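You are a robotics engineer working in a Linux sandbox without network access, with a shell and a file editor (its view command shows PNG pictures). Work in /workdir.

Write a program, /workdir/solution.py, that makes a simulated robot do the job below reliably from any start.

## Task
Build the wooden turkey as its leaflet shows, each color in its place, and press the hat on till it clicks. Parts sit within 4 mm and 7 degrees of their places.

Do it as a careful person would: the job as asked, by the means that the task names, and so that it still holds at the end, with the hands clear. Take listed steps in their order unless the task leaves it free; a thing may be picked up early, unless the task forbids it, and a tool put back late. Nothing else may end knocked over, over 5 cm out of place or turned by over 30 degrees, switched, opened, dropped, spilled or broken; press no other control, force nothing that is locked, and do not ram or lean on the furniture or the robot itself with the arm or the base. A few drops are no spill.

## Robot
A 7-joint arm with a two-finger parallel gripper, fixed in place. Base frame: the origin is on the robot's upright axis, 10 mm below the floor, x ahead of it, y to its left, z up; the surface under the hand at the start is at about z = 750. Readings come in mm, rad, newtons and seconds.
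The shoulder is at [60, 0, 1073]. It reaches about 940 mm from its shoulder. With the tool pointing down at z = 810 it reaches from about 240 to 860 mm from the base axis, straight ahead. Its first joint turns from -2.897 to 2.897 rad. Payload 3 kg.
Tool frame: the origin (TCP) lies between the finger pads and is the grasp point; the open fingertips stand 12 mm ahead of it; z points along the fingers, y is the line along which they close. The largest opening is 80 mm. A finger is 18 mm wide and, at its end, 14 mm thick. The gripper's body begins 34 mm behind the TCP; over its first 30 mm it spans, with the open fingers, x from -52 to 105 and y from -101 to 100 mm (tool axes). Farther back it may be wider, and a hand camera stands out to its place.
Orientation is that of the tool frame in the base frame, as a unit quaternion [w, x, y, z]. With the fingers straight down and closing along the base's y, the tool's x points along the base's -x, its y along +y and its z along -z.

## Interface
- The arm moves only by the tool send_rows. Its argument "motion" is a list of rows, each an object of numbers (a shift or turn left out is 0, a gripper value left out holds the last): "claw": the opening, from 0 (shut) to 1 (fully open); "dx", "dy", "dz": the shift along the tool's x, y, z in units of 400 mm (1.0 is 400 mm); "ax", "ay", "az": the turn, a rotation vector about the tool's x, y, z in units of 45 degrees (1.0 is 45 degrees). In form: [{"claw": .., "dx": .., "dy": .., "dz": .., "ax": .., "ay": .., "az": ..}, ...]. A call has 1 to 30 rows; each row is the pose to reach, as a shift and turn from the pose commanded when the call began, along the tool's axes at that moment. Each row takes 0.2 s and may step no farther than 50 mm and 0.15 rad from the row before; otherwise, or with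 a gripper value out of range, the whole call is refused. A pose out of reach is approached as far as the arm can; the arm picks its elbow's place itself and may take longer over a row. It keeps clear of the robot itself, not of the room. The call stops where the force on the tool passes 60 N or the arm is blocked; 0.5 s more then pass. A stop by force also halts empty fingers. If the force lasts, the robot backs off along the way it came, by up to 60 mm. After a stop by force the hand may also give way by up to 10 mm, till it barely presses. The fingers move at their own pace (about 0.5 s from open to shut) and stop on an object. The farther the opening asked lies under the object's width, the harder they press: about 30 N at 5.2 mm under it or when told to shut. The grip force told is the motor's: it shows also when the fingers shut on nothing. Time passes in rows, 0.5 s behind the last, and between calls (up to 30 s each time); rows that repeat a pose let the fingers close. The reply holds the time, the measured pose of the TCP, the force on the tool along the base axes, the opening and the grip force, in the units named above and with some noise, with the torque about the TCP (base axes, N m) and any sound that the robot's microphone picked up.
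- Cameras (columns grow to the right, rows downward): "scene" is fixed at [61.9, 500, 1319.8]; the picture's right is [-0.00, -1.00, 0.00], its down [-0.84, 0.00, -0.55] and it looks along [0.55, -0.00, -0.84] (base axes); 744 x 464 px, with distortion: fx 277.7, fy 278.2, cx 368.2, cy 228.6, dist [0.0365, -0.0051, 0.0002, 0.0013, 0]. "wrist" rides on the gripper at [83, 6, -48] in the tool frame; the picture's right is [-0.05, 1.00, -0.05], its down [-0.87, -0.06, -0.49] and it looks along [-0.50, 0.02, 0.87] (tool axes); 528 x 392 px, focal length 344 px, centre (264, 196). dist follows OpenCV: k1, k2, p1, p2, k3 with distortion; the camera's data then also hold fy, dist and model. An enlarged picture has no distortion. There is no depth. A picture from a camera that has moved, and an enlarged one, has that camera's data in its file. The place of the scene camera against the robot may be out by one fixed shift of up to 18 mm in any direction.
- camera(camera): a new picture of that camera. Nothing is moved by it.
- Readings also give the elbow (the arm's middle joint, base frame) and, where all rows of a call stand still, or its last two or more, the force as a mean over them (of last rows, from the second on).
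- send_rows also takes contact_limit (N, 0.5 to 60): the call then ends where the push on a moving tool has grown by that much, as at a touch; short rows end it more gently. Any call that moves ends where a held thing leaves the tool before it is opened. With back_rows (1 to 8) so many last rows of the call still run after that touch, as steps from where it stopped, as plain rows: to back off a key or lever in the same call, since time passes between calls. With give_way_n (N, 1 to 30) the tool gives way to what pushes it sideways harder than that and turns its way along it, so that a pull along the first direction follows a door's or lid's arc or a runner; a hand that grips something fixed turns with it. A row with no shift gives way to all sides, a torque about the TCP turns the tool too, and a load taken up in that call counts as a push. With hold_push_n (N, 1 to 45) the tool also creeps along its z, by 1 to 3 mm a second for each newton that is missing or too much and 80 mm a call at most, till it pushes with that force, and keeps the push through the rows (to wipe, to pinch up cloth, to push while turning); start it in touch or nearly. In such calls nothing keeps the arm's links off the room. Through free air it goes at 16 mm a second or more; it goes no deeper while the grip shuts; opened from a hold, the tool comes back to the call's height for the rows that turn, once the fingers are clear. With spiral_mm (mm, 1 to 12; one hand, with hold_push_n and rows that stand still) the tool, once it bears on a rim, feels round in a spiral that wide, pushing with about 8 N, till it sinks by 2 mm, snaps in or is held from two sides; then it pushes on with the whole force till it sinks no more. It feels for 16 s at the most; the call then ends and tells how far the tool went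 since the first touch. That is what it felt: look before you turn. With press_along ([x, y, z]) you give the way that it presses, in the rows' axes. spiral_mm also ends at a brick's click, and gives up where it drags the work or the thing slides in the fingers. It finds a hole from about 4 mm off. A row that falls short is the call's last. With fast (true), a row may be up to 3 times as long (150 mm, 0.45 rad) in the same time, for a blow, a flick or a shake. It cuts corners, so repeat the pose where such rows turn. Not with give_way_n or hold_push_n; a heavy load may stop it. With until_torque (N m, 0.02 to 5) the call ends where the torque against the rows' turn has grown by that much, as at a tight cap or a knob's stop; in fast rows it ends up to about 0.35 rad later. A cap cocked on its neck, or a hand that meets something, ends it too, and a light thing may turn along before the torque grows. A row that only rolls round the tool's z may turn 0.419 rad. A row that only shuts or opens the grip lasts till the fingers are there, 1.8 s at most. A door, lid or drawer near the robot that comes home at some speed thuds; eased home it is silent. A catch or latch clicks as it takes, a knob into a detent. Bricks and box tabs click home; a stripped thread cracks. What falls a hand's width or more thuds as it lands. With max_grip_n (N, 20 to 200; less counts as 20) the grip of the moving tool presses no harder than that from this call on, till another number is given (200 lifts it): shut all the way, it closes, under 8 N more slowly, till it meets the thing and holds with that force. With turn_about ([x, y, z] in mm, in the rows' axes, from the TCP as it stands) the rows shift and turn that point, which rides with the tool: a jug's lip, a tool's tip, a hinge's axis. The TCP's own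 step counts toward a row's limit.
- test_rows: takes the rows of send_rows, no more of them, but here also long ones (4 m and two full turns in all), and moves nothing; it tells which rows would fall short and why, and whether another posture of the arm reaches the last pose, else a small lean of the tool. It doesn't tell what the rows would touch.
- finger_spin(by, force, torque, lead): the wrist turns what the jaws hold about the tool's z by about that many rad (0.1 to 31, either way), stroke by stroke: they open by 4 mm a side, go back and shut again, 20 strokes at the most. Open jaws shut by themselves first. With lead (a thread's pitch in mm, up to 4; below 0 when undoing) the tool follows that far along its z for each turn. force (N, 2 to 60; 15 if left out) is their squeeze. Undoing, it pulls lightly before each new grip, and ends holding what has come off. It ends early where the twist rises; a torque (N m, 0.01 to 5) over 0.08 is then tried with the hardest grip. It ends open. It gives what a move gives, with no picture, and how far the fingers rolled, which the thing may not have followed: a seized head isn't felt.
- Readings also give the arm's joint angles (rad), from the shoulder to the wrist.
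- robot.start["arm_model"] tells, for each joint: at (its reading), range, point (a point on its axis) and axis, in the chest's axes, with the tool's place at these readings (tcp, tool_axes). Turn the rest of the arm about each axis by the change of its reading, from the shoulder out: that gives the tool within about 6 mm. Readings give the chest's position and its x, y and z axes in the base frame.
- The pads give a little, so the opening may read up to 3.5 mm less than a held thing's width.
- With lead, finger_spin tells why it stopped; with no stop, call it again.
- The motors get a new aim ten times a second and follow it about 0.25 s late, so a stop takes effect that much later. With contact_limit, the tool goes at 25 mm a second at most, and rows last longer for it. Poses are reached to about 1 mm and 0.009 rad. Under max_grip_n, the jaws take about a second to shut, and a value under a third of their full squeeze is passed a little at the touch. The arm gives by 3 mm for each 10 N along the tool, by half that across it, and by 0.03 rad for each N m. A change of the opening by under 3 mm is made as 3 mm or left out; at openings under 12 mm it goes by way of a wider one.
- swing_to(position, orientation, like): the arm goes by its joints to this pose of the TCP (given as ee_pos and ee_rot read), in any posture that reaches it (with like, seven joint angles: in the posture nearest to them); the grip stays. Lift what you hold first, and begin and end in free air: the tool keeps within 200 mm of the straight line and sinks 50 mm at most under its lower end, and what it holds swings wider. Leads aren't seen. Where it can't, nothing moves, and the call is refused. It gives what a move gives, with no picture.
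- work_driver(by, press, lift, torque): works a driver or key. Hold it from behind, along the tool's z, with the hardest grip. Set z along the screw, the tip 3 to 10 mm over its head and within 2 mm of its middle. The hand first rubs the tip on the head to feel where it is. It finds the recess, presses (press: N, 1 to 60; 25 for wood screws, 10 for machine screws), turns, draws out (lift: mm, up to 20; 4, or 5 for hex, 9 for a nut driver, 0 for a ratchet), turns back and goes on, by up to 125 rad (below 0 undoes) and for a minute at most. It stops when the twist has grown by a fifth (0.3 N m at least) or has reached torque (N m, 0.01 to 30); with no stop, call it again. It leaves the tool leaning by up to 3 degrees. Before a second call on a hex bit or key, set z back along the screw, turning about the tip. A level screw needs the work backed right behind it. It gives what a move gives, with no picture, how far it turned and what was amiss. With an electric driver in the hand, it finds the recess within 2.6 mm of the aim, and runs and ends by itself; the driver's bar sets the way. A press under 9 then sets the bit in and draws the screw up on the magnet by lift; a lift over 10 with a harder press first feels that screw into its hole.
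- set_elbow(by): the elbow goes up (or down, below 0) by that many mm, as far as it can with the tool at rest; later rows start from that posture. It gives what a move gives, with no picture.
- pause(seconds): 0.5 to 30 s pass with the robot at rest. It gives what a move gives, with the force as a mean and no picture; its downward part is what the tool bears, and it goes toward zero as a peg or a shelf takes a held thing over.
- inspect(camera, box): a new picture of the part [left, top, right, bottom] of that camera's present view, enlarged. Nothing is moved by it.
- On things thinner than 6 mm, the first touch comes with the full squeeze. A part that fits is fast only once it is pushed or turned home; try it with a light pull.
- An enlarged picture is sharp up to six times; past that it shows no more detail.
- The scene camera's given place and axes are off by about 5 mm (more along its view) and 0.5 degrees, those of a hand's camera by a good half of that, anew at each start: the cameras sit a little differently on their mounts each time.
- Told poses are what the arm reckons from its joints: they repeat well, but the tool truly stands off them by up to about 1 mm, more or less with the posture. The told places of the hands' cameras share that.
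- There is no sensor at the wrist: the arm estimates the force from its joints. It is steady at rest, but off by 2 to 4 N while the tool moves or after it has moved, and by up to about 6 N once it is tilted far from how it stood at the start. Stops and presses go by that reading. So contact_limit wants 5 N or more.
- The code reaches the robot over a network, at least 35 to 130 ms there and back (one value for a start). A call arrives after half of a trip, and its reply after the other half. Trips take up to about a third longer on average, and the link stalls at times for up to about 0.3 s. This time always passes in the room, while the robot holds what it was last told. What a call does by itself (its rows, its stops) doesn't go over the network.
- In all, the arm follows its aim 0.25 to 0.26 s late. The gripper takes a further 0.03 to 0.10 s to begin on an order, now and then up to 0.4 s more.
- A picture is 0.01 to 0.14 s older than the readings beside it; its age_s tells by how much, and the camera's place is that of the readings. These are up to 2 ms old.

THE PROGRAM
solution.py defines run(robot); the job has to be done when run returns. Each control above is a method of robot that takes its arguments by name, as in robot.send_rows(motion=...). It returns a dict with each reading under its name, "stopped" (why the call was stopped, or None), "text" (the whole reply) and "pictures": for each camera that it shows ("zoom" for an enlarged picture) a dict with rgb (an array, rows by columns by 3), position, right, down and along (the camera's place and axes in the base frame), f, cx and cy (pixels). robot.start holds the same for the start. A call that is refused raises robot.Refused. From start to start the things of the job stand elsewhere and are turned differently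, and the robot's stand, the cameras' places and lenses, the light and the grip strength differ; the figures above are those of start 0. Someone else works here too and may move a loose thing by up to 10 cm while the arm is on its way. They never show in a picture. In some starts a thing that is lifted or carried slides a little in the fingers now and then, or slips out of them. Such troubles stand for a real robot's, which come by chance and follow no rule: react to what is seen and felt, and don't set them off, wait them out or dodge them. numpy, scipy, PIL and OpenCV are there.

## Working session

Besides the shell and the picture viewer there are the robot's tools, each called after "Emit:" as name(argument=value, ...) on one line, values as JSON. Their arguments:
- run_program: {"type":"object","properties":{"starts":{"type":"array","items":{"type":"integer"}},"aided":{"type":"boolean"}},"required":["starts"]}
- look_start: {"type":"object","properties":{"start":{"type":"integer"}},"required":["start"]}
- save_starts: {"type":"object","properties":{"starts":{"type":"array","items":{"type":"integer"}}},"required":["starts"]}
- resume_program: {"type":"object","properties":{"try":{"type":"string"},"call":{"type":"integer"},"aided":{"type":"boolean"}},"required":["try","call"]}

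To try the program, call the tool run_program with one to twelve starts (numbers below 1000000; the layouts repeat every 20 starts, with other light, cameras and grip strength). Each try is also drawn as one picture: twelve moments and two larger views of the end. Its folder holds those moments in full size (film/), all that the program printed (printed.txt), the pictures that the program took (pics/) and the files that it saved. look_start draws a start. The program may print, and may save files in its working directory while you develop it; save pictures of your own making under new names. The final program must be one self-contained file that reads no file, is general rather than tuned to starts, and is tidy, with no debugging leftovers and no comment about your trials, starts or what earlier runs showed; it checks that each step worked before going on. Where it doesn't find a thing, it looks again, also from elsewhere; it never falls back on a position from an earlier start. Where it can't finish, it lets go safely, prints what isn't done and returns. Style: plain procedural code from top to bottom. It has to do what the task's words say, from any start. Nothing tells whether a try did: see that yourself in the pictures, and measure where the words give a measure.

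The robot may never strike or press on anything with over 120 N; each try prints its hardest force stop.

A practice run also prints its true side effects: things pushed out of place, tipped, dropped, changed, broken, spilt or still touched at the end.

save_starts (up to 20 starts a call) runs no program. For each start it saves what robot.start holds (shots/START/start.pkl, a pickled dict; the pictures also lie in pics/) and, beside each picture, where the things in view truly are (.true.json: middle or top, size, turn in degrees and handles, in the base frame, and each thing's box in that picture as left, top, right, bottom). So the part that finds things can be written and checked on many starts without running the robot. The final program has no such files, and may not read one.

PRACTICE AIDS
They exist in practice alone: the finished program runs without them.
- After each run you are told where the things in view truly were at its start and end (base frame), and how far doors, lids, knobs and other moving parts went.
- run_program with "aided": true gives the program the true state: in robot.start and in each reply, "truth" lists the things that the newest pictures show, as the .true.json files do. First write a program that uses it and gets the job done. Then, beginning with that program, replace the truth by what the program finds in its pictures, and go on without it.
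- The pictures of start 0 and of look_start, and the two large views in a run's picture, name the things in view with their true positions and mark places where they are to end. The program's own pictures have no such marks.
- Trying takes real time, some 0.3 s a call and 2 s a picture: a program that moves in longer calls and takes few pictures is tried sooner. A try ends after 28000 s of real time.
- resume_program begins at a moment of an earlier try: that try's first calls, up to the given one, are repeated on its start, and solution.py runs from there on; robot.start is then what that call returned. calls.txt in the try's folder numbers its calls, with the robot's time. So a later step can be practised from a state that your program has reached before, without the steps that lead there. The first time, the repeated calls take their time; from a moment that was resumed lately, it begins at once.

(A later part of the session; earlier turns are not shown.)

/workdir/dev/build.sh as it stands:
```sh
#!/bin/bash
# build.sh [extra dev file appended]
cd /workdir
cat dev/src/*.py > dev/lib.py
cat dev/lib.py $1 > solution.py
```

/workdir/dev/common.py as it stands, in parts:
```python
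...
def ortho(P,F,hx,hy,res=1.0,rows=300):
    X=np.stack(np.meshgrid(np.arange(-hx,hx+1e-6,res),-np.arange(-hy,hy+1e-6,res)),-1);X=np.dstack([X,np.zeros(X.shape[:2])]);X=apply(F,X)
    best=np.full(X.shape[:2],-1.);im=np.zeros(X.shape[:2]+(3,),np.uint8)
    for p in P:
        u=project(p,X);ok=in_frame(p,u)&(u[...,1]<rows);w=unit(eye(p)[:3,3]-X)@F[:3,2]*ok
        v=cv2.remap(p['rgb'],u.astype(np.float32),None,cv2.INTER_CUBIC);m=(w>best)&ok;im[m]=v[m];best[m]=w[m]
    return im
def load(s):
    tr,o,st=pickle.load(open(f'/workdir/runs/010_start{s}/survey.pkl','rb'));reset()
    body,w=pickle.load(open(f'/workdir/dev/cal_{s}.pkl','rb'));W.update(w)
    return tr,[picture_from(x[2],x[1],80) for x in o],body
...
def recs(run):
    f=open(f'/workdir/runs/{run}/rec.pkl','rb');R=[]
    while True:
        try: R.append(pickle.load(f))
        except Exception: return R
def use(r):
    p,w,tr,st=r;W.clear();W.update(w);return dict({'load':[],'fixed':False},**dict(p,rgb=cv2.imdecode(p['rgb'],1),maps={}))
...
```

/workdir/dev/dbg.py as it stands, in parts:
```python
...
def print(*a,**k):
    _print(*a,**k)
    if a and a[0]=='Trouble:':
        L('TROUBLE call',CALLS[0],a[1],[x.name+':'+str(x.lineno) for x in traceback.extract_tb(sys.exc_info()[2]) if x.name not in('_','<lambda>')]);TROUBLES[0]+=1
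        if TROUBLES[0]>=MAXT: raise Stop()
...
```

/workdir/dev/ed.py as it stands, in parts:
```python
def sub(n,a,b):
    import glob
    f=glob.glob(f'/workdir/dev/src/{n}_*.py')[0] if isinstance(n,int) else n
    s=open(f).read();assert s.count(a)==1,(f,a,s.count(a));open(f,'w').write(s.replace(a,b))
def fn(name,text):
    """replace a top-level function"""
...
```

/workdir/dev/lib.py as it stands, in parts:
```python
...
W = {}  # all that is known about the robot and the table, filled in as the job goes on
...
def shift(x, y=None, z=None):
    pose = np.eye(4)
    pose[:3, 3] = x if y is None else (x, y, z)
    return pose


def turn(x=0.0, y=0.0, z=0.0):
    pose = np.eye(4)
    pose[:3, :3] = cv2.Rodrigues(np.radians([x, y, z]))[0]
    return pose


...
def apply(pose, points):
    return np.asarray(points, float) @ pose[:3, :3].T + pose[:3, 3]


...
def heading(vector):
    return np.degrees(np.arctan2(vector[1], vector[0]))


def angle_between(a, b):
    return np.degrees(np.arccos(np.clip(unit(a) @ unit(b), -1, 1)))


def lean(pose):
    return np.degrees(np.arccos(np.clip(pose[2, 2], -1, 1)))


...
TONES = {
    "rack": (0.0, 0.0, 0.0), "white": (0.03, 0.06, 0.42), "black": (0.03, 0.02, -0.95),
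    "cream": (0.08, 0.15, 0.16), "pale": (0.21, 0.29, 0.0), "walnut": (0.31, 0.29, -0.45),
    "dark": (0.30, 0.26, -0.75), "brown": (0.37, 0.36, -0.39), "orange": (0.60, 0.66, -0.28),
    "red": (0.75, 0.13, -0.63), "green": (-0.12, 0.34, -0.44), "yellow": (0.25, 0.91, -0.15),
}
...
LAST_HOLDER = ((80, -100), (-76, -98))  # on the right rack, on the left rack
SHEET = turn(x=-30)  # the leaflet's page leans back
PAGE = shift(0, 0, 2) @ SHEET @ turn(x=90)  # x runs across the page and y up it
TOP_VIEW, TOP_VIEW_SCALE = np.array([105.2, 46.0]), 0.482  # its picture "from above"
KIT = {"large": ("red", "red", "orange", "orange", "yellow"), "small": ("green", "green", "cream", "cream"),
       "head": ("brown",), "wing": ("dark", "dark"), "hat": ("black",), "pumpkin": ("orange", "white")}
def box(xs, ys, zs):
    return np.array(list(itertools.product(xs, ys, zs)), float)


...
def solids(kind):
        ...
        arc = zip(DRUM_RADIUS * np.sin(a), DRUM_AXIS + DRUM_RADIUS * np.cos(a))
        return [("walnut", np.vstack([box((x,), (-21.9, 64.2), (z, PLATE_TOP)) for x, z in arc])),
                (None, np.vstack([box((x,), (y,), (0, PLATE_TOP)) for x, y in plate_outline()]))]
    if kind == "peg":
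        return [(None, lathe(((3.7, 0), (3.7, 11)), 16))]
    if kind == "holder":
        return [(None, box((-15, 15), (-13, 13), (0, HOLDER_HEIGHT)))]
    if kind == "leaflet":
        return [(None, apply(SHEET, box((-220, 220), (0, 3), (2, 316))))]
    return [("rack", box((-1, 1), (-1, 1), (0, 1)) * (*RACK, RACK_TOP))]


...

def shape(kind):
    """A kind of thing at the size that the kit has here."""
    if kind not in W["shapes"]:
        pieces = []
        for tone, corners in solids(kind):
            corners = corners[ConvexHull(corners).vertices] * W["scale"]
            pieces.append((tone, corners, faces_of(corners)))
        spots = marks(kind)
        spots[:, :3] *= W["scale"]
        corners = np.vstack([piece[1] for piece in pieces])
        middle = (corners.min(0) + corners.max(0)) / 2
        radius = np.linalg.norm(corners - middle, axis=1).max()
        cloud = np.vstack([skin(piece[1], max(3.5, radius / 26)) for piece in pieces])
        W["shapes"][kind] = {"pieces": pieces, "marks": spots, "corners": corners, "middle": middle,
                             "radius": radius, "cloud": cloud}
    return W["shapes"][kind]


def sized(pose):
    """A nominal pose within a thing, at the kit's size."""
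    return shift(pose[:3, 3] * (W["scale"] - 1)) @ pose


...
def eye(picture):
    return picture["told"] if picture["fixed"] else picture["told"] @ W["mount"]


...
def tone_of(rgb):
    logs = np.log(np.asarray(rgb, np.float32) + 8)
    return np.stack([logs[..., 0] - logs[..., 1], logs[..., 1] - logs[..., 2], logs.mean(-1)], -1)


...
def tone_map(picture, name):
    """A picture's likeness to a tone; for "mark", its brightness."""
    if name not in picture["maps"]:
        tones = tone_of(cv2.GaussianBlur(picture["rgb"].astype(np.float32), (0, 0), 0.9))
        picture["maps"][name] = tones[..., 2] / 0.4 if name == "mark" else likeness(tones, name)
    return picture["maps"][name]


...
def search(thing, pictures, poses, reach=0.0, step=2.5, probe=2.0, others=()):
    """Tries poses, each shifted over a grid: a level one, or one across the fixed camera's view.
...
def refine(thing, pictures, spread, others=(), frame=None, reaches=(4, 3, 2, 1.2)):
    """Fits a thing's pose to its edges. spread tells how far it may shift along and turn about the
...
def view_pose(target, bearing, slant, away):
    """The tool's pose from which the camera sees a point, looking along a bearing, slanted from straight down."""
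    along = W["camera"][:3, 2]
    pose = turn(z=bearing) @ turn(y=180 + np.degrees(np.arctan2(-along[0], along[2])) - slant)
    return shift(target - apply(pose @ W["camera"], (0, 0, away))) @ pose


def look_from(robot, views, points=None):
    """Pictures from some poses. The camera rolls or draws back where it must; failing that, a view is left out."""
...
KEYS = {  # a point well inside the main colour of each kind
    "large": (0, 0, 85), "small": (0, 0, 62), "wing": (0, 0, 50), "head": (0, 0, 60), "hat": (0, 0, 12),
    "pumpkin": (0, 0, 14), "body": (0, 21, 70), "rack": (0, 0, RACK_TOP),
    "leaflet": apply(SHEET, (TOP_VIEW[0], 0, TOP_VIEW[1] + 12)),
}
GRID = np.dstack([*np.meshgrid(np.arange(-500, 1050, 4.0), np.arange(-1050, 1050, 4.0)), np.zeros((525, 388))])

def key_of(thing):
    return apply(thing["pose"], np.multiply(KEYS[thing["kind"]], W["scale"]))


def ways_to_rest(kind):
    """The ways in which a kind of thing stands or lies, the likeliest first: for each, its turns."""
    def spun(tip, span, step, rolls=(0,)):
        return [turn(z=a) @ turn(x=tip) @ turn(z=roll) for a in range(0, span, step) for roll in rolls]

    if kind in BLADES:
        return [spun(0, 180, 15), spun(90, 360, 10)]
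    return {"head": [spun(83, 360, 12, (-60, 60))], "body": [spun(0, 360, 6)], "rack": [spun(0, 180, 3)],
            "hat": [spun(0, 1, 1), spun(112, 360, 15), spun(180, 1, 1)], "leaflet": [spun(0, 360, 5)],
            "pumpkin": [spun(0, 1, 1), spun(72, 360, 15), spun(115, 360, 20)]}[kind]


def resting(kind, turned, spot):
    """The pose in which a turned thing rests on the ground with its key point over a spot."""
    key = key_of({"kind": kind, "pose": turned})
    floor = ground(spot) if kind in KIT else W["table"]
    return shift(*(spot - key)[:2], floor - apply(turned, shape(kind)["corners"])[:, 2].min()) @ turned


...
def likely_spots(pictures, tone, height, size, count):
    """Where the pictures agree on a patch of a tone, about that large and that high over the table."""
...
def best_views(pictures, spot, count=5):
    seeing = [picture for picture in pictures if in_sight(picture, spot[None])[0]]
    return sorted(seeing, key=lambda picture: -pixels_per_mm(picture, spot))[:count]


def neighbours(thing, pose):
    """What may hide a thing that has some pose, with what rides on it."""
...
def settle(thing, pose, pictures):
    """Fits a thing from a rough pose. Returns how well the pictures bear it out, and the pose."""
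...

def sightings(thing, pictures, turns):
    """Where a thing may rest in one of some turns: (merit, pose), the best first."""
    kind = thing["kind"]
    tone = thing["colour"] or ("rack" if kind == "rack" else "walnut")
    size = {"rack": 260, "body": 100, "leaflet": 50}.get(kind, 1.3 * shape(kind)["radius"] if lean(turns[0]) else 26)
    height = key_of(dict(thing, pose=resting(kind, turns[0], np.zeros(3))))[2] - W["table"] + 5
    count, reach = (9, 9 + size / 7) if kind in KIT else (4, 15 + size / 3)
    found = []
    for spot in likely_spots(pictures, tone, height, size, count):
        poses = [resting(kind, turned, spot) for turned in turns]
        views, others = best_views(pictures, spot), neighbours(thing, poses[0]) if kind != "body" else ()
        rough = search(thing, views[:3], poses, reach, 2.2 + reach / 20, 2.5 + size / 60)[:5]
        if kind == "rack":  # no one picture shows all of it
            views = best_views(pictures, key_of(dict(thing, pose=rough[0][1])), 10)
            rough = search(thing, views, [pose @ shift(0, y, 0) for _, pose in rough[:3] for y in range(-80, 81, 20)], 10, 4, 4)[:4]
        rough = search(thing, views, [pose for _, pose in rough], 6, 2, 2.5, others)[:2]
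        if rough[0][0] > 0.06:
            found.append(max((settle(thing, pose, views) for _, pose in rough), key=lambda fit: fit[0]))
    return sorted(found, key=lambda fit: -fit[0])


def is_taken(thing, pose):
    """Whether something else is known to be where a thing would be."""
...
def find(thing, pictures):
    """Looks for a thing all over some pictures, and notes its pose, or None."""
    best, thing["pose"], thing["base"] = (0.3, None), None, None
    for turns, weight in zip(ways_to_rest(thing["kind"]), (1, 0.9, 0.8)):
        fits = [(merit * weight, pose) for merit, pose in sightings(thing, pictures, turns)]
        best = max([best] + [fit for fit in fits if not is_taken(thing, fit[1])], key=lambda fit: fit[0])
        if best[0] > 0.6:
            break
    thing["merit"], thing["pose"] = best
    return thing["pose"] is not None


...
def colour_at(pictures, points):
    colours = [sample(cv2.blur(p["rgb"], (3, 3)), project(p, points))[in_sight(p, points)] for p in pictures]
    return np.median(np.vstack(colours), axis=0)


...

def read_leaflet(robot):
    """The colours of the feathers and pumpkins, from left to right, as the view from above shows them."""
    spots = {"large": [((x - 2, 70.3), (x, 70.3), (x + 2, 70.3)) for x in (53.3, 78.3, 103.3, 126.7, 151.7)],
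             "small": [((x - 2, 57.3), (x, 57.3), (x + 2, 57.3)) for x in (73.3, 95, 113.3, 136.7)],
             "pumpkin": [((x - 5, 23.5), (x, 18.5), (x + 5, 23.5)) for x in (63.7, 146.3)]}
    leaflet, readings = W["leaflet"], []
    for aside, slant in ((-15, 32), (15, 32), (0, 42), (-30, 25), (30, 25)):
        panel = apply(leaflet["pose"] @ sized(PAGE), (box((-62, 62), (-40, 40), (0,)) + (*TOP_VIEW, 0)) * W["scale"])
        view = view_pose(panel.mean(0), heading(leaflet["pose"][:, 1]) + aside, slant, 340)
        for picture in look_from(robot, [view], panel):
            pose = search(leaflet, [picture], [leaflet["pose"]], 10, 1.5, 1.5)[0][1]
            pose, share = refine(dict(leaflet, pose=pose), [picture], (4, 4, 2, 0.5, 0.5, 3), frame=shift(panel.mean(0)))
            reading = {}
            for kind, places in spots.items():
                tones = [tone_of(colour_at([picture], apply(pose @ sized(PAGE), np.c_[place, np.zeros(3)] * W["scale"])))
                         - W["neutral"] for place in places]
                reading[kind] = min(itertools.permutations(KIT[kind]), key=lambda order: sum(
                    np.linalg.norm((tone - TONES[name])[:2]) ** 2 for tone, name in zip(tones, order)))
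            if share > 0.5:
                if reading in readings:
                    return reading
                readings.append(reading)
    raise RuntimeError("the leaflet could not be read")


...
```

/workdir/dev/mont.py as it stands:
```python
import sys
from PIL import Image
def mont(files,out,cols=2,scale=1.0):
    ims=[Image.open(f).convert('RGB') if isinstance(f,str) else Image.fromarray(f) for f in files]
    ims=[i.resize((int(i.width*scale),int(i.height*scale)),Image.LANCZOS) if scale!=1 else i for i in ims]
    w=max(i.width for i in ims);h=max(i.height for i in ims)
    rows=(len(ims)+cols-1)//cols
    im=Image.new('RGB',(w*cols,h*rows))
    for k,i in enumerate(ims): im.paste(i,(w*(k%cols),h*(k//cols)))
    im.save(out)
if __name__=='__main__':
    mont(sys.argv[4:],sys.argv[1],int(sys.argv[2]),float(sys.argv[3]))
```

View /workdir/view/s.png

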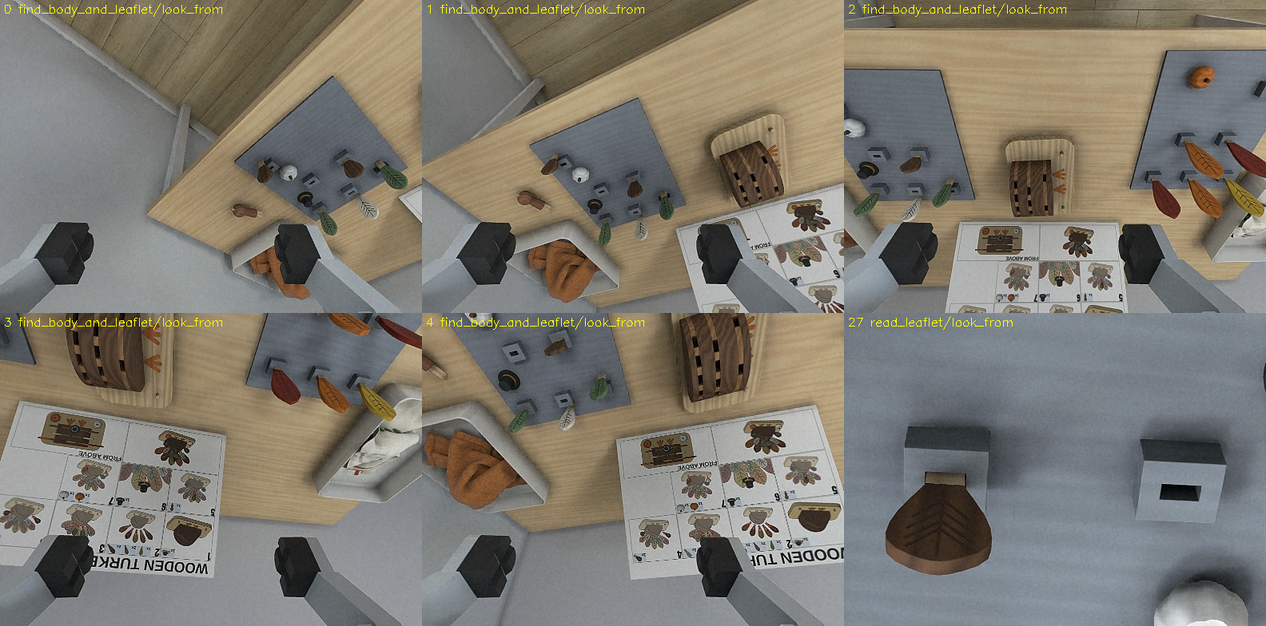

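```bash
cd /workdir; grep -H "find leaflet" runs/*/log.txt | cut -c6-140; ls runs/*/rec.pkl runs/*/stock.pkl; grep -i leaflet runs/024_start62/*.txt | grep -v "^runs/024_start62/log" | cut -c1-250 | head -5
```

```text
012_start51/log.txt:find leaflet None 0.95 (array([606., 654., 870.]), 0)
012_start51/log.txt:find leaflet None 0.87 (array([605., 660., 865.]), 0)
013_start50/log.txt:find leaflet None 0.91 (array([655., 701., 880.]), 0)
013_start50/log.txt:find leaflet None 0.85 (array([650., 695., 879.]), 0)
013_start52/log.txt:find leaflet None 0.3 False
013_start52/log.txt:find leaflet None 0.93 (array([623., 700., 875.]), 0)
013_start52/log.txt:find leaflet None 0.86 (array([626., 695., 871.]), 0)
013_start53/log.txt:find leaflet None 0.96 (array([732., 399., 876.]), 0)
013_start53/log.txt:find leaflet None 0.82 (array([738., 397., 868.]), 0)
013_start54/log.txt:find leaflet None 0.95 (array([638., 488., 881.]), 0)
013_start54/log.txt:find leaflet None 0.75 (array([638., 491., 882.]), 0)
013_start55/log.txt:find leaflet None 0.96 (array([751., 322., 871.]), 0)
013_start55/log.txt:find leaflet None 0.94 (array([749., 322., 871.]), 0)
013_start56/log.txt:find leaflet None 0.96 (array([745., 392., 865.]), 0)
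013_start56/log.txt:find leaflet None 0.93 (array([748., 392., 864.]), 0)
013_start57/log.txt:find leaflet None 0.95 (array([692., 482., 868.]), 0)
013_start57/log.txt:find leaflet None 0.9 (array([689., 479., 869.]), 0)
013_start58/log.txt:find leaflet None 0.94 (array([760., 386., 867.]), 0)
013_start58/log.txt:find leaflet None 0.87 (array([764., 391., 861.]), 0)
013_start59/log.txt:find leaflet None 0.94 (array([665., 542., 883.]), 0)
013_start59/log.txt:find leaflet None 0.75 (array([662., 542., 882.]), 0)
014_start54/log.txt:[16|2] find leaflet None 0.94 (array([639., 488., 881.]), 0)
014_start54/log.txt:[85|9] find leaflet None 0.74 (array([637., 490., 882.]), 0)
014_start56/log.txt:[16|4] find leaflet None 0.96 (array([745., 392., 865.]), 0)
014_start56/log.txt:[83|11] find leaflet None 0.93 (array([748., 391., 865.]), 0)
015_start53/log.txt:[15|4] find leaflet None 0.95 (array([732., 399., 876.]), 0)
015_start53/log.txt:[84|15] find leaflet None 0.82 (array([738., 398., 868.]), 0)
015_start54/log.txt:[17|3] find leaflet None 0.94 (array([638., 488., 881.]), 0)
015_start54/log.txt:[88|12] find leaflet None 0.74 (array([637., 490., 883.]), 0)
015_start56/log.txt:[16|4] find leaflet None 0.96 (array([746., 392., 865.]), 0)
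015_start56/log.txt:[85|14] find leaflet None 0.94 (array([748., 392., 864.]), 0)
015_start57/log.txt:[17|4] find leaflet None 0.95 (array([692., 482., 868.]), 0)
015_start57/log.txt:[90|14] find leaflet None 0.83 (array([689., 481., 870.]), 0)
021_start40/log.txt:[17|3] find leaflet None 0.95 (array([656., 560., 884.]), 0)
021_start40/log.txt:[85|11] find leaflet None 0.82 (array([654., 561., 884.]), 0)
021_start41/log.txt:[15|3] find leaflet None 0.96 (array([839., 181., 864.]), 0)
021_start41/log.txt:[84|11] find leaflet None 0.77 (array([830., 177., 872.]), 0)
021_start42/log.txt:[17|3] find leaflet None 0.92 (array([890., 147., 869.]), 0)
021_start42/log.txt:[43|8] find leaflet None 0.96 (array([890., 147., 869.]), 0)
021_start42/log.txt:[114|18] find leaflet None 0.67 (array([886., 142., 867.]), 0)
021_start43/log.txt:[16|3] find leaflet None 0.87 (array([823., 231., 880.]), 0)
021_start43/log.txt:[87|11] find leaflet None 0.68 (array([821., 236., 880.]), 0)
021_start44/log.txt:[16|3] find leaflet None 0.93 (array([592., 689., 876.]), 0)
021_start44/log.txt:[84|11] find leaflet None 0.91 (array([596., 693., 873.]), 0)
022_start40/log.txt:[16|3] find leaflet None 0.95 (array([656., 560., 884.]), 0)
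022_start40/log.txt:[84|12] find leaflet None 0.83 (array([654., 562., 883.]), 0)
022_start42/log.txt:[16|3] find leaflet None 0.9 (array([890., 147., 869.]), 0)
022_start42/log.txt:[43|9] find leaflet None 0.96 (array([890., 147., 869.]), 0)
022_start42/log.txt:[116|19] find leaflet None 0.68 (array([887., 142., 867.]), 0)
022_start44/log.txt:[16|4] find leaflet None 0.94 (array([592., 689., 876.]), 0)
022_start44/log.txt:[83|12] find leaflet None 0.89 (array([595., 693., 875.]), 0)
024_start62/log.txt:[17|3] find leaflet None 0.44 (array([925., 179., 872.]), 0)
024_start62/log.txt:[91|12] find leaflet None 0.45 (array([ 659., -282.,  866.]), 0)
024_start62/log.txt:[170|33] find leaflet None 0.48 (array([ 657., -496.,  866.]), 0)
024_start62/log.txt:[241|42] find leaflet None 0.47 (array([ 656., -495.,  866.]), 0)
024_start62/log.txt:[316|61] find leaflet None 0.3 False
024_start62/log.txt:[339|65] find leaflet None 0.35 (array([714., 230., 866.]), 0)
024_start62/log.txt:[411|75] find leaflet None 0.34 (array([713., 230., 867.]), 0)
024_start63/log.txt:[16|3] find leaflet None 0.95 (array([822., 233., 884.]), 0)
024_start63/log.txt:[84|11] find leaflet None 0.75 (array([821., 237., 881.]), 0)
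024_start72/log.txt:[17|3] find leaflet None 0.95 (array([621., 699., 877.]), 0)
024_start72/log.txt:[90|12] find leaflet None 0.88 (array([623., 696., 871.]), 0)
024_start79/log.txt:[16|3] find leaflet None 0.46 (array([679., 523., 881.]), 0)
024_start79/log.txt:[85|12] find leaflet None 0.42 (array([664., 522., 882.]), 0)
024_start79/log.txt:[144|33] find leaflet None 0.65 (array([662., 543., 882.]), 0)
024_start79/log.txt:[212|42] find leaflet None 0.65 (array([662., 544., 882.]), 0)
runs/012_start50/stock.pkl
runs/012_start51/stock.pkl
runs/013_start50/stock.pkl
runs/013_start52/stock.pkl
runs/013_start53/stock.pkl
runs/013_start54/stock.pkl
runs/013_start55/stock.pkl
runs/013_start56/stock.pkl
runs/013_start57/stock.pkl
runs/013_start58/stock.pkl
runs/013_start59/stock.pkl
runs/014_start54/rec.pkl
runs/014_start56/rec.pkl
runs/015_start53/rec.pkl
runs/015_start54/rec.pkl
runs/015_start56/rec.pkl
runs/015_start57/rec.pkl
runs/016_start54/rec.pkl
runs/017_start54/rec.pkl
runs/018_start54/rec.pkl
runs/019_start54/rec.pkl
runs/020_start54/rec.pkl
runs/021_start40/rec.pkl
runs/021_start41/rec.pkl
runs/021_start42/rec.pkl
runs/021_start43/rec.pkl
runs/021_start44/rec.pkl
runs/022_start40/rec.pkl
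runs/022_start42/rec.pkl
runs/022_start44/rec.pkl
runs/024_start62/rec.pkl
runs/024_start63/rec.pkl
runs/024_start72/rec.pkl
runs/024_start79/rec.pkl
runs/024_start62/printed.txt:Trouble: the leaflet could not be read
runs/024_start62/printed.txt:Trouble: the leaflet could not be read
runs/024_start62/printed.txt:Trouble: the leaflet could not be read
```

```bash
cd /workdir; python - <<'E'
import json,glob
for s in range(20):
    T={}
    for f in glob.glob(f'shots/{s}/pics/*.true.json'):
        d=json.load(open(f))
        for t in (d if isinstance(d,list) else d.get('things',d)):
            T[t['name']]=t
    b=T.get('turkey body');l=[T[k] for k in T if 'leaf' in k or 'instr' in k]
    print(s,b and (b['centre'],round(b['size'][0]/240,3),b['foot_top_z']),[(x['centre'],x['size'],x['yaw'],x.get('foot_top_z'),x.get('tilt')) for x in l])
print(T.keys())
E
```

```text
0 ([423.0, 423.0, 800.0], 0.983, [749.0, 850.0]) []
1 ([559.0, 131.0, 788.0], 0.992, [738.0, 839.0]) []
2 ([651.0, 110.0, 787.0], 0.925, [740.0, 834.0]) []
3 ([556.0, 202.0, 796.0], 0.988, [746.0, 846.0]) []
4 ([423.0, 499.0, 790.0], 0.967, [741.0, 839.0]) []
5 ([537.0, 217.0, 785.0], 0.95, [737.0, 834.0]) []
6 ([425.0, 396.0, 778.0], 0.938, [731.0, 826.0]) []
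7 ([519.0, 178.0, 780.0], 0.954, [732.0, 829.0]) []
8 ([405.0, 420.0, 791.0], 0.996, [740.0, 842.0]) []
9 ([439.0, -167.0, 788.0], 0.979, [738.0, 838.0]) []
10 ([476.0, 524.0, 797.0], 0.979, [747.0, 847.0]) []
11 ([389.0, 383.0, 782.0], 0.979, [732.0, 832.0]) []
12 ([534.0, 431.0, 789.0], 0.942, [741.0, 837.0]) []
13 ([467.0, 269.0, 786.0], 0.938, [738.0, 834.0]) []
14 ([413.0, 251.0, 798.0], 0.996, [747.0, 849.0]) []
15 ([479.0, 166.0, 789.0], 0.958, [740.0, 838.0]) []
16 ([497.0, 240.0, 782.0], 0.975, [732.0, 831.0]) []
17 ([408.0, 278.0, 785.0], 0.979, [735.0, 835.0]) []
18 ([494.0, 272.0, 780.0], 0.942, [731.0, 828.0]) []
19 ([494.0, 421.0, 797.0], 0.992, [747.0, 848.0]) []
dict_keys(['turkey body', 'large red feather', 'large orange feather', 'large yellow feather', 'small cream feather', 'small green feather', 'turkey wing', 'turkey head', 'white pumpkin', 'orange pumpkin', 'turkey hat'])
```

```bash
cd /workdir; grep -H "find rack" runs/02[124]*/log.txt | cut -c6-100 | head -30; cat > dev/x1.py <<'E'
from common import *
for run in sys.argv[1:]:
    R=recs(run);fi=[i for i,r in enumerate(R) if 'find_body_and_leaflet' in r[3]];li=[i for i,r in enumerate(R) if 'read_leaflet' in r[3]]
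    P=[use(R[i]) for i in fi+li[-2:]];use(R[li[-1]]);s0=W['scale'];lf=W['leaflet'];out=[]
    for s in (.92,.94,.95,.96,.97,.98,1.):
        W['scale']=s0;k=key_of(lf);W.update(scale=s,shapes={})
        pose=resting('leaflet',turn(z=heading(lf['pose'][:,0])),k);V=best_views(P,k,6)
        pose=search(lf,V,[pose@turn(z=a) for a in(-2,0,2)],12,1.5,1.5)[0][1]
        out.append(round(float(settle(lf,pose,V)[0]),2))
    print(run,round(s0,3),out)
E
python dev/x1.py 021_start40 021_start41 021_start42 021_start43 021_start44 024_start72 024_start79 024_start63 015_start53 015_start54
```

```text
021_start40/log.txt:[85|8] find rack None 0.63 (array([196., 621., 756.]), 0)
021_start40/log.txt:[85|10] find rack None 0.62 (array([597., 199., 755.]), 0)
021_start41/log.txt:[84|9] find rack None 0.62 (array([414., 438., 743.]), 0)
021_start41/log.txt:[84|10] find rack None 0.49 (array([ 575., -116.,  742.]), 0)
021_start42/log.txt:[114|15] find rack None 0.72 (array([ 630., -187.,  746.]), 0)
021_start42/log.txt:[114|17] find rack None 0.68 (array([464., 399., 745.]), 0)
021_start43/log.txt:[87|9] find rack None 0.67 (array([692., -65., 752.]), 0)
021_start43/log.txt:[87|10] find rack None 0.44 (array([338., 416., 751.]), 0)
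021_start44/log.txt:[84|9] find rack None 0.62 (array([160., 591., 746.]), 0)
021_start44/log.txt:[84|10] find rack None 0.56 (array([650., 280., 746.]), 0)
022_start40/log.txt:[84|9] find rack None 0.66 (array([597., 199., 755.]), 0)
022_start40/log.txt:[84|11] find rack None 0.65 (array([196., 621., 755.]), 0)
022_start40/log.txt:[745|64] find rack None 0.69 (array([613., 184., 755.]), 0)
022_start40/log.txt:[745|65] find rack None 0.69 (array([196., 622., 755.]), 0)
022_start42/log.txt:[116|16] find rack None 0.7 (array([ 630., -187.,  746.]), 0)
022_start42/log.txt:[116|18] find rack None 0.65 (array([464., 399., 745.]), 0)
022_start44/log.txt:[83|10] find rack None 0.62 (array([160., 591., 747.]), 0)
022_start44/log.txt:[83|11] find rack None 0.57 (array([650., 280., 748.]), 0)
024_start62/log.txt:[91|9] find rack None 0.68 (array([ 631., -187.,  746.]), 0)
024_start62/log.txt:[91|11] find rack None 0.66 (array([465., 400., 745.]), 0)
024_start62/log.txt:[241|40] find rack None 0.76 (array([ 631., -186.,  746.]), 0)
024_start62/log.txt:[241|42] find rack None 0.75 (array([464., 400., 746.]), 0)
024_start62/log.txt:[411|72] find rack None 0.76 (array([ 632., -186.,  746.]), 0)
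024_start62/log.txt:[411|74] find rack None 0.75 (array([464., 400., 746.]), 0)
024_start63/log.txt:[84|9] find rack None 0.73 (array([693., -65., 752.]), 0)
024_start63/log.txt:[84|10] find rack None 0.7 (array([375., 439., 751.]), 0)
024_start72/log.txt:[90|9] find rack None 0.69 (array([720., 236., 748.]), 0)
024_start72/log.txt:[90|11] find rack None 0.67 (array([209., 568., 747.]), 0)
024_start79/log.txt:[85|9] find rack None 0.66 (array([257., 596., 753.]), 0)
024_start79/log.txt:[85|11] find rack None 0.65 (array([615., 133., 753.]), 0)
021_start40 0.981 [0.65, 0.8, 0.91, 0.92, 0.82, 0.72, 0.61]
021_start41 0.986 [0.6, 0.88, 0.95, 0.95, 0.84, 0.71, 0.53]
021_start42 0.921 [0.62, 0.84, 0.94, 0.92, 0.84, 0.72, 0.58]
021_start43 0.985 [0.68, 0.79, 0.87, 0.85, 0.73, 0.65, 0.54]
021_start44 0.966 [0.6, 0.82, 0.92, 0.87, 0.8, 0.71, 0.58]
024_start72 0.94 [0.63, 0.87, 0.93, 0.91, 0.84, 0.73, 0.52]
024_start79 0.989 [0.58, 0.82, 0.92, 0.95, 0.84, 0.71, 0.56]
024_start63 0.991 [0.54, 0.73, 0.84, 0.86, 0.76, 0.68, 0.59]
015_start53 0.934 [0.63, 0.85, 0.92, 0.89, 0.79, 0.69, 0.55]
015_start54 0.992 [0.61, 0.88, 0.92, 0.92, 0.83, 0.72, 0.54]
```

```bash
cd /workdir; cat dev/ed.py; cat > dev/x1.py <<'E'
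from common import *
for run,n in (('024_start62',5),('024_start79',5),('021_start42',5),('024_start63',5)):
    R=recs(run);P=[use(R[i]) for i in range(n)];use(R[n-1])
    lf=W['leaflet'];print(run,W['neutral'],W['table tone'],W['body']['pose'][:3,3])
    h=key_of(dict(lf,pose=resting('leaflet',np.eye(4),np.zeros(3))))[2]-W['table']+5
    print(likely_spots(P,'walnut',h,50,8)[:,:2].tolist())
    for m,pose in sightings(lf,P,ways_to_rest('leaflet')[0]): print('  ',round(m,2),key_of(dict(lf,pose=pose)),heading(pose[:,0]))
    ims=[np.dstack([tone_map(p,'walnut')*255]*3).astype(np.uint8) for p in P[2:]]
    if run=='024_start62': A=ims+[p['rgb'] for p in P[2:]]
    if run=='024_start79': A+=ims+[p['rgb'] for p in P[2:]]
mont(A,'view/s.png',3,.6)
E
python dev/x1.py
```

```text
def sub(n,a,b):
    import glob
    f=glob.glob(f'/workdir/dev/src/{n}_*.py')[0] if isinstance(n,int) else n
    s=open(f).read();assert s.count(a)==1,(f,a,s.count(a));open(f,'w').write(s.replace(a,b))
def fn(name,text):
    """replace a top-level function"""
    import glob,re
    for f in glob.glob('/workdir/dev/src/*.py'):
        s=open(f).read();m=re.search(r'^def '+name+r'\(.*?(?=^\S|\Z)',s+'',re.S|re.M)
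        if m:
            e=re.search(r'\n[^\s)]',s[m.start():]);end=m.start()+1+e.start() if e else len(s)
            old=s[m.start():end];tail=old[len(old.rstrip('\n')):]
            open(f,'w').write(s[:m.start()]+(text.strip('\n')+tail if text else '')+s[end:]);return
    raise KeyError(name)
024_start62 [-0.06 -0.07  4.43] [0.09 0.22 4.63] [658.11 109.05 734.69]
[[608.0, -374.0], [788.0, 222.0], [632.0, -146.0], [864.0, -474.0], [536.0, -294.0], [864.0, 58.0], [844.0, 22.0], [1048.0, -486.0]]
   0.44 [819.66 220.06 789.04] -175.0948080735489
   0.22 [ 867.87 -464.81  794.18] 169.18972263258024
   0.2 [ 643.01 -147.06  785.88] -9.641155926683574
   0.19 [ 585.15 -359.84  793.22] 137.50336168632637
024_start79 [-0.08  0.04  4.7 ] [0.04 0.25 4.9 ] [492.68 417.27 755.78]
[[544.0, 346.0], [696.0, 398.0], [596.0, 86.0], [660.0, 434.0], [540.0, 558.0], [720.0, 242.0], [408.0, 378.0], [392.0, -2.0]]
   0.46 [713.83 416.36 797.47] -45.58680335802344
   0.45 [681.32 451.14 799.01] -50.425515575650564
   0.27 [512.65 372.74 795.15] 54.25254384598269
   0.17 [627.38 118.47 789.24] -76.09184432390238
021_start42 [-0.1   0.    4.66] [0.07 0.17 4.86] [666.1  111.05 724.63]
[[856.0, 70.0], [588.0, -358.0], [788.0, 226.0], [820.0, 58.0], [836.0, 18.0], [652.0, 14.0], [936.0, 230.0], [984.0, -490.0]]
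   0.92 [860.77  38.2  785.46] -78.80596230072787
   0.92 [860.81  38.2  785.42] -78.83308326145956
   0.27 [809.03 227.42 797.07] 33.10669711364101
   0.25 [ 565.11 -332.23  789.17] 133.404163578407
024_start63 [-0.03 -0.06  4.56] [0.1  0.19 4.76] [551.31 197.2  758.8 ]
[[744.0, -98.0], [776.0, 30.0], [828.0, 98.0], [700.0, 286.0], [792.0, 134.0], [548.0, 110.0], [984.0, -94.0], [1008.0, -254.0]]
   0.92 [831.5  121.03 800.29] -58.821791546581515
   0.29 [758.47  26.57 797.29] 175.88041383151904
   0.27 [713.78 291.17 790.74] -159.53716195195878
   0.23 [768.1  -82.51 792.13] -1.5900946955783104
```

View /workdir/view/s.png

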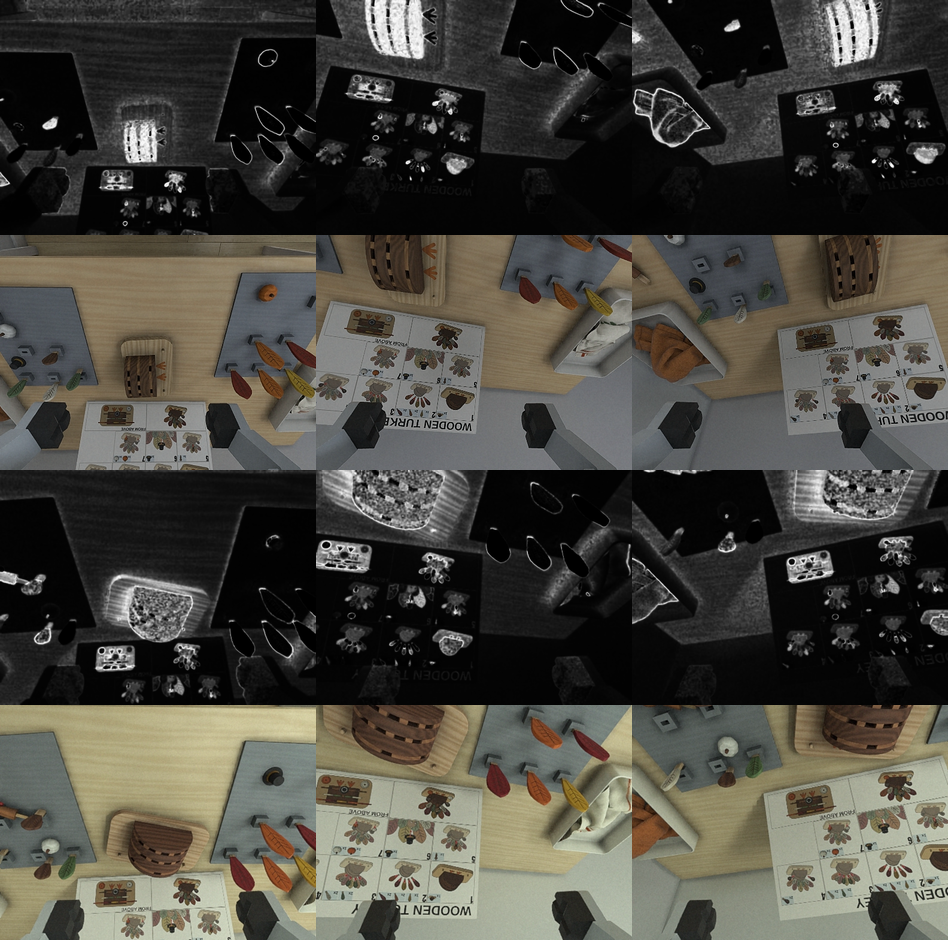

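```bash
cd /workdir
cat > dev/x1.py <<'E'
from common import *
ims=[]
for run in ('024_start62','021_start41'):
    R=recs(run if run!='024_start62' else '021_start42');fi=[i for i,r in enumerate(R) if 'find_body_and_leaflet' in r[3]];li=[i for i,r in enumerate(R) if 'read_leaflet' in r[3]]
    P=[use(R[i]) for i in fi+li[-2:]];use(R[li[-1]]);lf=W['leaflet'];k=key_of(lf);W.update(scale=420/440,shapes={})
    pose=resting('leaflet',turn(z=heading(lf['pose'][:,0])),k);V=best_views(P,k,6)
    pose=settle(lf,search(lf,V,[pose@turn(z=a) for a in(-2,0,2)],12,1.5,1.5)[0][1],V)[1]
    im=ortho(P[len(fi)-2:len(fi)],pose@sized(PAGE)@shift(0,150,0),230,170,.5,400)
    im=np.clip(im*1.5,0,255).astype(np.uint8)
    for x in range(-200,201,50):
        for y in range(0,301,50): cv2.circle(im,(int((x+230)*2),int((320-y)*2)),2,(255,0,255),-1)
    ims.append(im)
mont(ims,'view/s.png',2,.8)
E
python dev/x1.py
```

```text
(no output)
```

View /workdir/view/s.png

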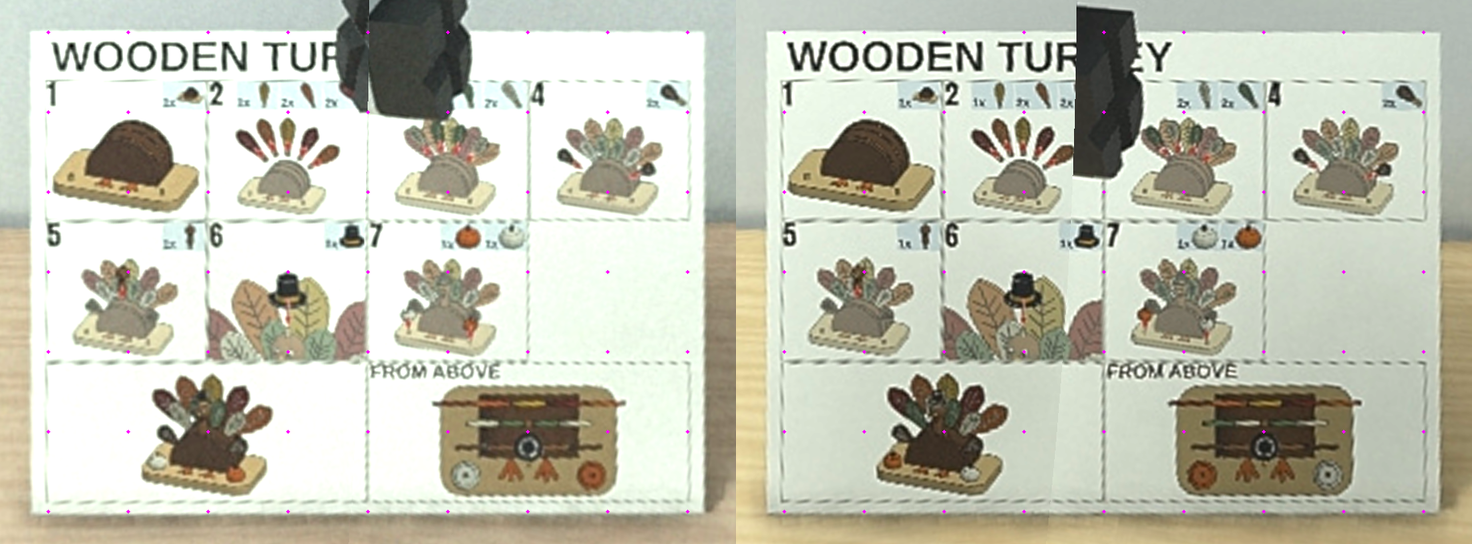

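```bash
cd /workdir/dev; cat > /tmp/e.py <<'E'
from ed import *
k=420/440
print([(round(x*k,1),round(y*k,1)) for x,y in ((-185, 220), (-138.3, 212.7), (-127.7, 226.7), (-129, 236.7), (-136.7, 248.3),(-148.3, 255), (-160, 255), (-171.7, 248.3), (-184, 232.7))])
print([round(v*k,2) for v in (105.2,46,.482,70.3,53.3, 78.3, 103.3, 126.7, 151.7,57.3,73.3, 95, 113.3, 136.7,23.5,18.5,63.7,146.3)])
E
PYTHONPATH=$PYTHONPATH:. python /tmp/e.py
```

```text
[(-176.6, 210.0), (-132.0, 203.0), (-121.9, 216.4), (-123.1, 225.9), (-130.5, 237.0), (-141.6, 243.4), (-152.7, 243.4), (-163.9, 237.0), (-175.6, 222.1)]
[100.42, 43.91, 0.46, 67.1, 50.88, 74.74, 98.6, 120.94, 144.8, 54.7, 69.97, 90.68, 108.15, 130.49, 22.43, 17.66, 60.8, 139.65]
```

```bash
cd /workdir/dev; cat > /tmp/e.py <<'E'
from ed import *
sub(1,'''SHEET = turn(x=-30)  # the leaflet's page leans back
PAGE = shift(0, 0, 2) @ SHEET @ turn(x=90)  # x runs across the page and y up it
TOP_VIEW, TOP_VIEW_SCALE = np.array([105.2, 46.0]), 0.482  # its picture "from above"
''','''PAGE = shift(0, 0, 1.9) @ turn(x=60)  # the leaflet's page leans back; x runs across it and y up it
TOP_VIEW, TOP_VIEW_SCALE = np.array([100.4, 43.9]), 0.46  # its picture "from above"
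''')
sub(1,'apply(SHEET, box((-220, 220), (0, 3), (2, 316)))','apply(PAGE, box((-210, 210), (0, 300), (-4, 0)))')
sub(1,'''((-185, 220), (-138.3, 212.7), (-127.7, 226.7), (-129, 236.7), (-136.7, 248.3),
                      (-148.3, 255), (-160, 255), (-171.7, 248.3), (-184, 232.7))''','''((-176.6, 210), (-132, 203), (-121.9, 216.4), (-123.1, 225.9), (-130.5, 237),
                      (-141.6, 243.4), (-152.7, 243.4), (-163.9, 237), (-175.6, 222.1))''')
sub(1,'''def shape(kind):
    """A kind of thing at the size that the kit has here."""''','''def scale_of(kind):
    """Kits come a little larger or smaller; the leaflet is a sheet of A3."""
    return 1.0 if kind == "leaflet" else W["scale"]


def shape(kind):
    """A kind of thing at the size that it has here."""''')
sub(1,'corners = corners[ConvexHull(corners).vertices] * W["scale"]','corners = corners[ConvexHull(corners).vertices] * scale_of(kind)')
sub(1,'spots[:, :3] *= W["scale"]','spots[:, :3] *= scale_of(kind)')
sub(4,'"leaflet": apply(SHEET, (TOP_VIEW[0], 0, TOP_VIEW[1] + 12)),','"leaflet": apply(PAGE, (*TOP_VIEW, 0)),')
sub(4,'np.multiply(KEYS[thing["kind"]], W["scale"])','np.multiply(KEYS[thing["kind"]], scale_of(thing["kind"]))')
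sub(4,'"leaflet": [spun(0, 360, 5)]','"leaflet": [spun(0, 360, 3)]')
sub(4,'''GRID = np''','''LARGE_THINGS = {  # the tone and width of the patch round that point, how many such are tried, and how far round each
    "rack": ("rack", 260, 4, 100), "body": ("walnut", 100, 6, 48), "leaflet": ("walnut", 85, 12, 52),
}
GRID = np''')
fn('sightings','''
def sightings(thing, pictures, turns):
    """Where a thing may rest in one of some turns: (merit, pose), the best first."""
    kind = thing["kind"]
    size = 1.3 * shape(kind)["radius"] if lean(turns[0]) else 26
    tone, size, count, reach = LARGE_THINGS.get(kind, (thing["colour"], size, 9, 9 + size / 7))
    height = key_of(dict(thing, pose=resting(kind, turns[0], np.zeros(3))))[2] - W["table"] + 5
    found = []
    for spot in likely_spots(pictures, tone, height, size, count):
        facing = [turned for turned in turns if kind != "leaflet" or angle_between(turned[:2, 1], spot[:2]) < 60]
        poses = [resting(kind, turned, spot) for turned in facing]
        views, others = best_views(pictures, spot), neighbours(thing, poses[0]) if kind != "body" else ()
        rough = search(thing, views[:3], poses, reach, 2.2 + reach / 20, 2.3 + reach / 20)[:5]
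        if kind == "rack":  # no one picture shows all of it
            views = best_views(pictures, key_of(dict(thing, pose=rough[0][1])), 10)
            poses = [pose @ shift(0, y, 0) for _, pose in rough[:3] for y in range(-80, 81, 20)]
            rough = search(thing, views, poses, 10, 4, 4)[:4]
        rough = search(thing, views, [pose for _, pose in rough], 6, 2, 2.5, others)[:2]
        if rough[0][0] > 0.06:
            found.append(max((settle(thing, pose, views) for _, pose in rough), key=lambda fit: fit[0]))
    return sorted(found, key=lambda fit: -fit[0])
''')
sub(4,'''best, thing["pose"], thing["base"] = (0.3, None), None, None''','''best, thing["pose"], thing["base"] = (0.6 if thing["kind"] == "leaflet" else 0.3, None), None, None''')
fn('read_leaflet','''
def read_leaflet(robot):
    """The colours of the feathers and pumpkins, from left to right, as the view from above shows them."""
    spots = {"large": [box((x - 2, x, x + 2), (67.1,), (0,)) for x in (50.9, 74.7, 98.6, 120.9, 144.8)],
             "small": [box((x - 2, x, x + 2), (54.7,), (0,)) for x in (70, 90.7, 108.2, 130.5)],
             "pumpkin": [((x - 4.8, 22.4, 0), (x, 17.7, 0), (x + 4.8, 22.4, 0)) for x in (60.8, 139.7)]}
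    leaflet, readings = W["leaflet"], []
    panel = apply(leaflet["pose"] @ PAGE, box((-60, 60), (-38, 38), (0,)) + (*TOP_VIEW, 0))
    for aside, slant in ((-15, 32), (15, 32), (0, 42), (-30, 25), (30, 25)):
        view = view_pose(panel.mean(0), heading(leaflet["pose"][:, 1]) + aside, slant, 340)
        for picture in look_from(robot, [view], panel):
            pose = search(leaflet, [picture], [leaflet["pose"]], 10, 1.5, 1.5)[0][1]
            pose, share = refine(dict(leaflet, pose=pose), [picture], (4, 4, 2, 0.5, 0.5, 3), frame=shift(panel.mean(0)))
            reading = {}
            for kind, places in spots.items():
                tones = [tone_of(colour_at([picture], apply(pose @ PAGE, place))) - W["neutral"] for place in places]
                reading[kind] = min(itertools.permutations(KIT[kind]), key=lambda order: sum(
                    np.linalg.norm((tone - TONES[name])[:2]) ** 2 for tone, name in zip(tones, order)))
            if share > 0.5:
                if reading in readings:
                    return reading
                readings.append(reading)
    raise RuntimeError("the leaflet could not be read")
''')
E
PYTHONPATH=$PYTHONPATH:. python /tmp/e.py; ./build.sh dev/dbg.py; cat > t_leaf.py <<'E'
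from common import *
for run in sys.argv[1:]:
    R=recs(run);fi=[i for i,r in enumerate(R) if 'find_body_and_leaflet' in r[3]]
    groups=[[]]
    for i in fi:
        if groups[-1] and i>groups[-1][-1]+1: groups.append([])
        groups[-1].append(i)
    for g in groups:
        P=[use(R[i]) for i in g[:5]];o=[]
        for n in (g[:5][-1],g[-1]+12):
            use(R[n]);[p['maps'].clear() for p in P];lf=W['leaflet'];lf['pose']=None;t=time.time()
            S=sightings(lf,P,ways_to_rest('leaflet')[0]);o.append(f"{np.round([m for m,_ in S[:6]],2)} {key_of(dict(lf,pose=S[0][1])).round()[:2]}")
        print(run,*o,round(time.time()-t,1))
E
export OMP_NUM_THREADS=1 OPENBLAS_NUM_THREADS=1; python t_leaf.py 024_start62 024_start79 021_start40 021_start41 > /tmp/a & python t_leaf.py 021_start42 021_start43 021_start44 024_start72 024_start63 015_start53 015_start54 015_start56 015_start57; wait; cat /tmp/a
```

```text
021_start42 [0.9  0.26 0.24 0.23 0.21 0.2 ] [855.  37.] [0.94 0.26 0.25 0.23 0.22 0.19] [848.  38.] 3.0
021_start43 [0.87 0.27 0.25 0.19 0.18 0.17] [826. 116.] [0.86 0.27 0.25 0.22 0.18 0.17] [827. 118.] 3.5
021_start44 [0.95 0.27 0.26 0.25 0.21 0.2 ] [650. 590.] [0.94 0.26 0.26 0.25 0.2  0.2 ] [654. 593.] 3.3
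024_start72 [0.96 0.38 0.28 0.27 0.21 0.18] [643. 585.] [0.95 0.3  0.25 0.2  0.2  0.19] [645. 585.] 3.6
024_start63 [0.95 0.27 0.26 0.24 0.22 0.22] [825. 118.] [0.87 0.25 0.24 0.23 0.22 0.21] [829. 120.] 3.2
015_start53 [0.96 0.27 0.27 0.26 0.23 0.23] [737. 284.] [0.94 0.27 0.27 0.25 0.22 0.21] [740. 285.] 3.8
015_start54 [0.95 0.45 0.31 0.29 0.27 0.25] [655. 373.] [0.94 0.44 0.3  0.27 0.23 0.22] [661. 375.] 2.6
015_start56 [0.96 0.32 0.3  0.25 0.23 0.22] [770. 280.] [0.94 0.34 0.31 0.25 0.24 0.23] [774. 278.] 3.6
015_start57 [0.95 0.32 0.28 0.28 0.25 0.21] [744. 380.] [0.91 0.28 0.27 0.22 0.2  0.2 ] [745. 379.] 3.3
024_start62 [0.84 0.26 0.24 0.24 0.22 0.18] [850.  36.] [0.93 0.28 0.25 0.23 0.2  0.2 ] [849.  39.] 3.5
024_start62 [0.93 0.29 0.23 0.22 0.19 0.19] [849.  39.] [0.93 0.28 0.24 0.2  0.19 0.19] [849.  39.] 3.6
024_start62 [0.94 0.29 0.26 0.21 0.21 0.2 ] [849.  39.] [0.92 0.28 0.26 0.24 0.21 0.18] [849.  40.] 3.6
024_start79 [0.92 0.46 0.46 0.29 0.27 0.26] [692. 429.] [0.94 0.28 0.27 0.26 0.26 0.25] [689. 429.] 2.9
024_start79 [0.94 0.29 0.27 0.26 0.26 0.25] [688. 428.] [0.92 0.29 0.26 0.26 0.25 0.25] [688. 429.] 3.1
021_start40 [0.95 0.33 0.29 0.26 0.25 0.22] [696. 452.] [0.91 0.3  0.26 0.25 0.25 0.24] [697. 453.] 3.4
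021_start41 [0.92 0.24 0.23 0.23 0.22 0.22] [813.  69.] [0.96 0.26 0.25 0.22 0.21 0.18] [806.  62.] 3.7
```

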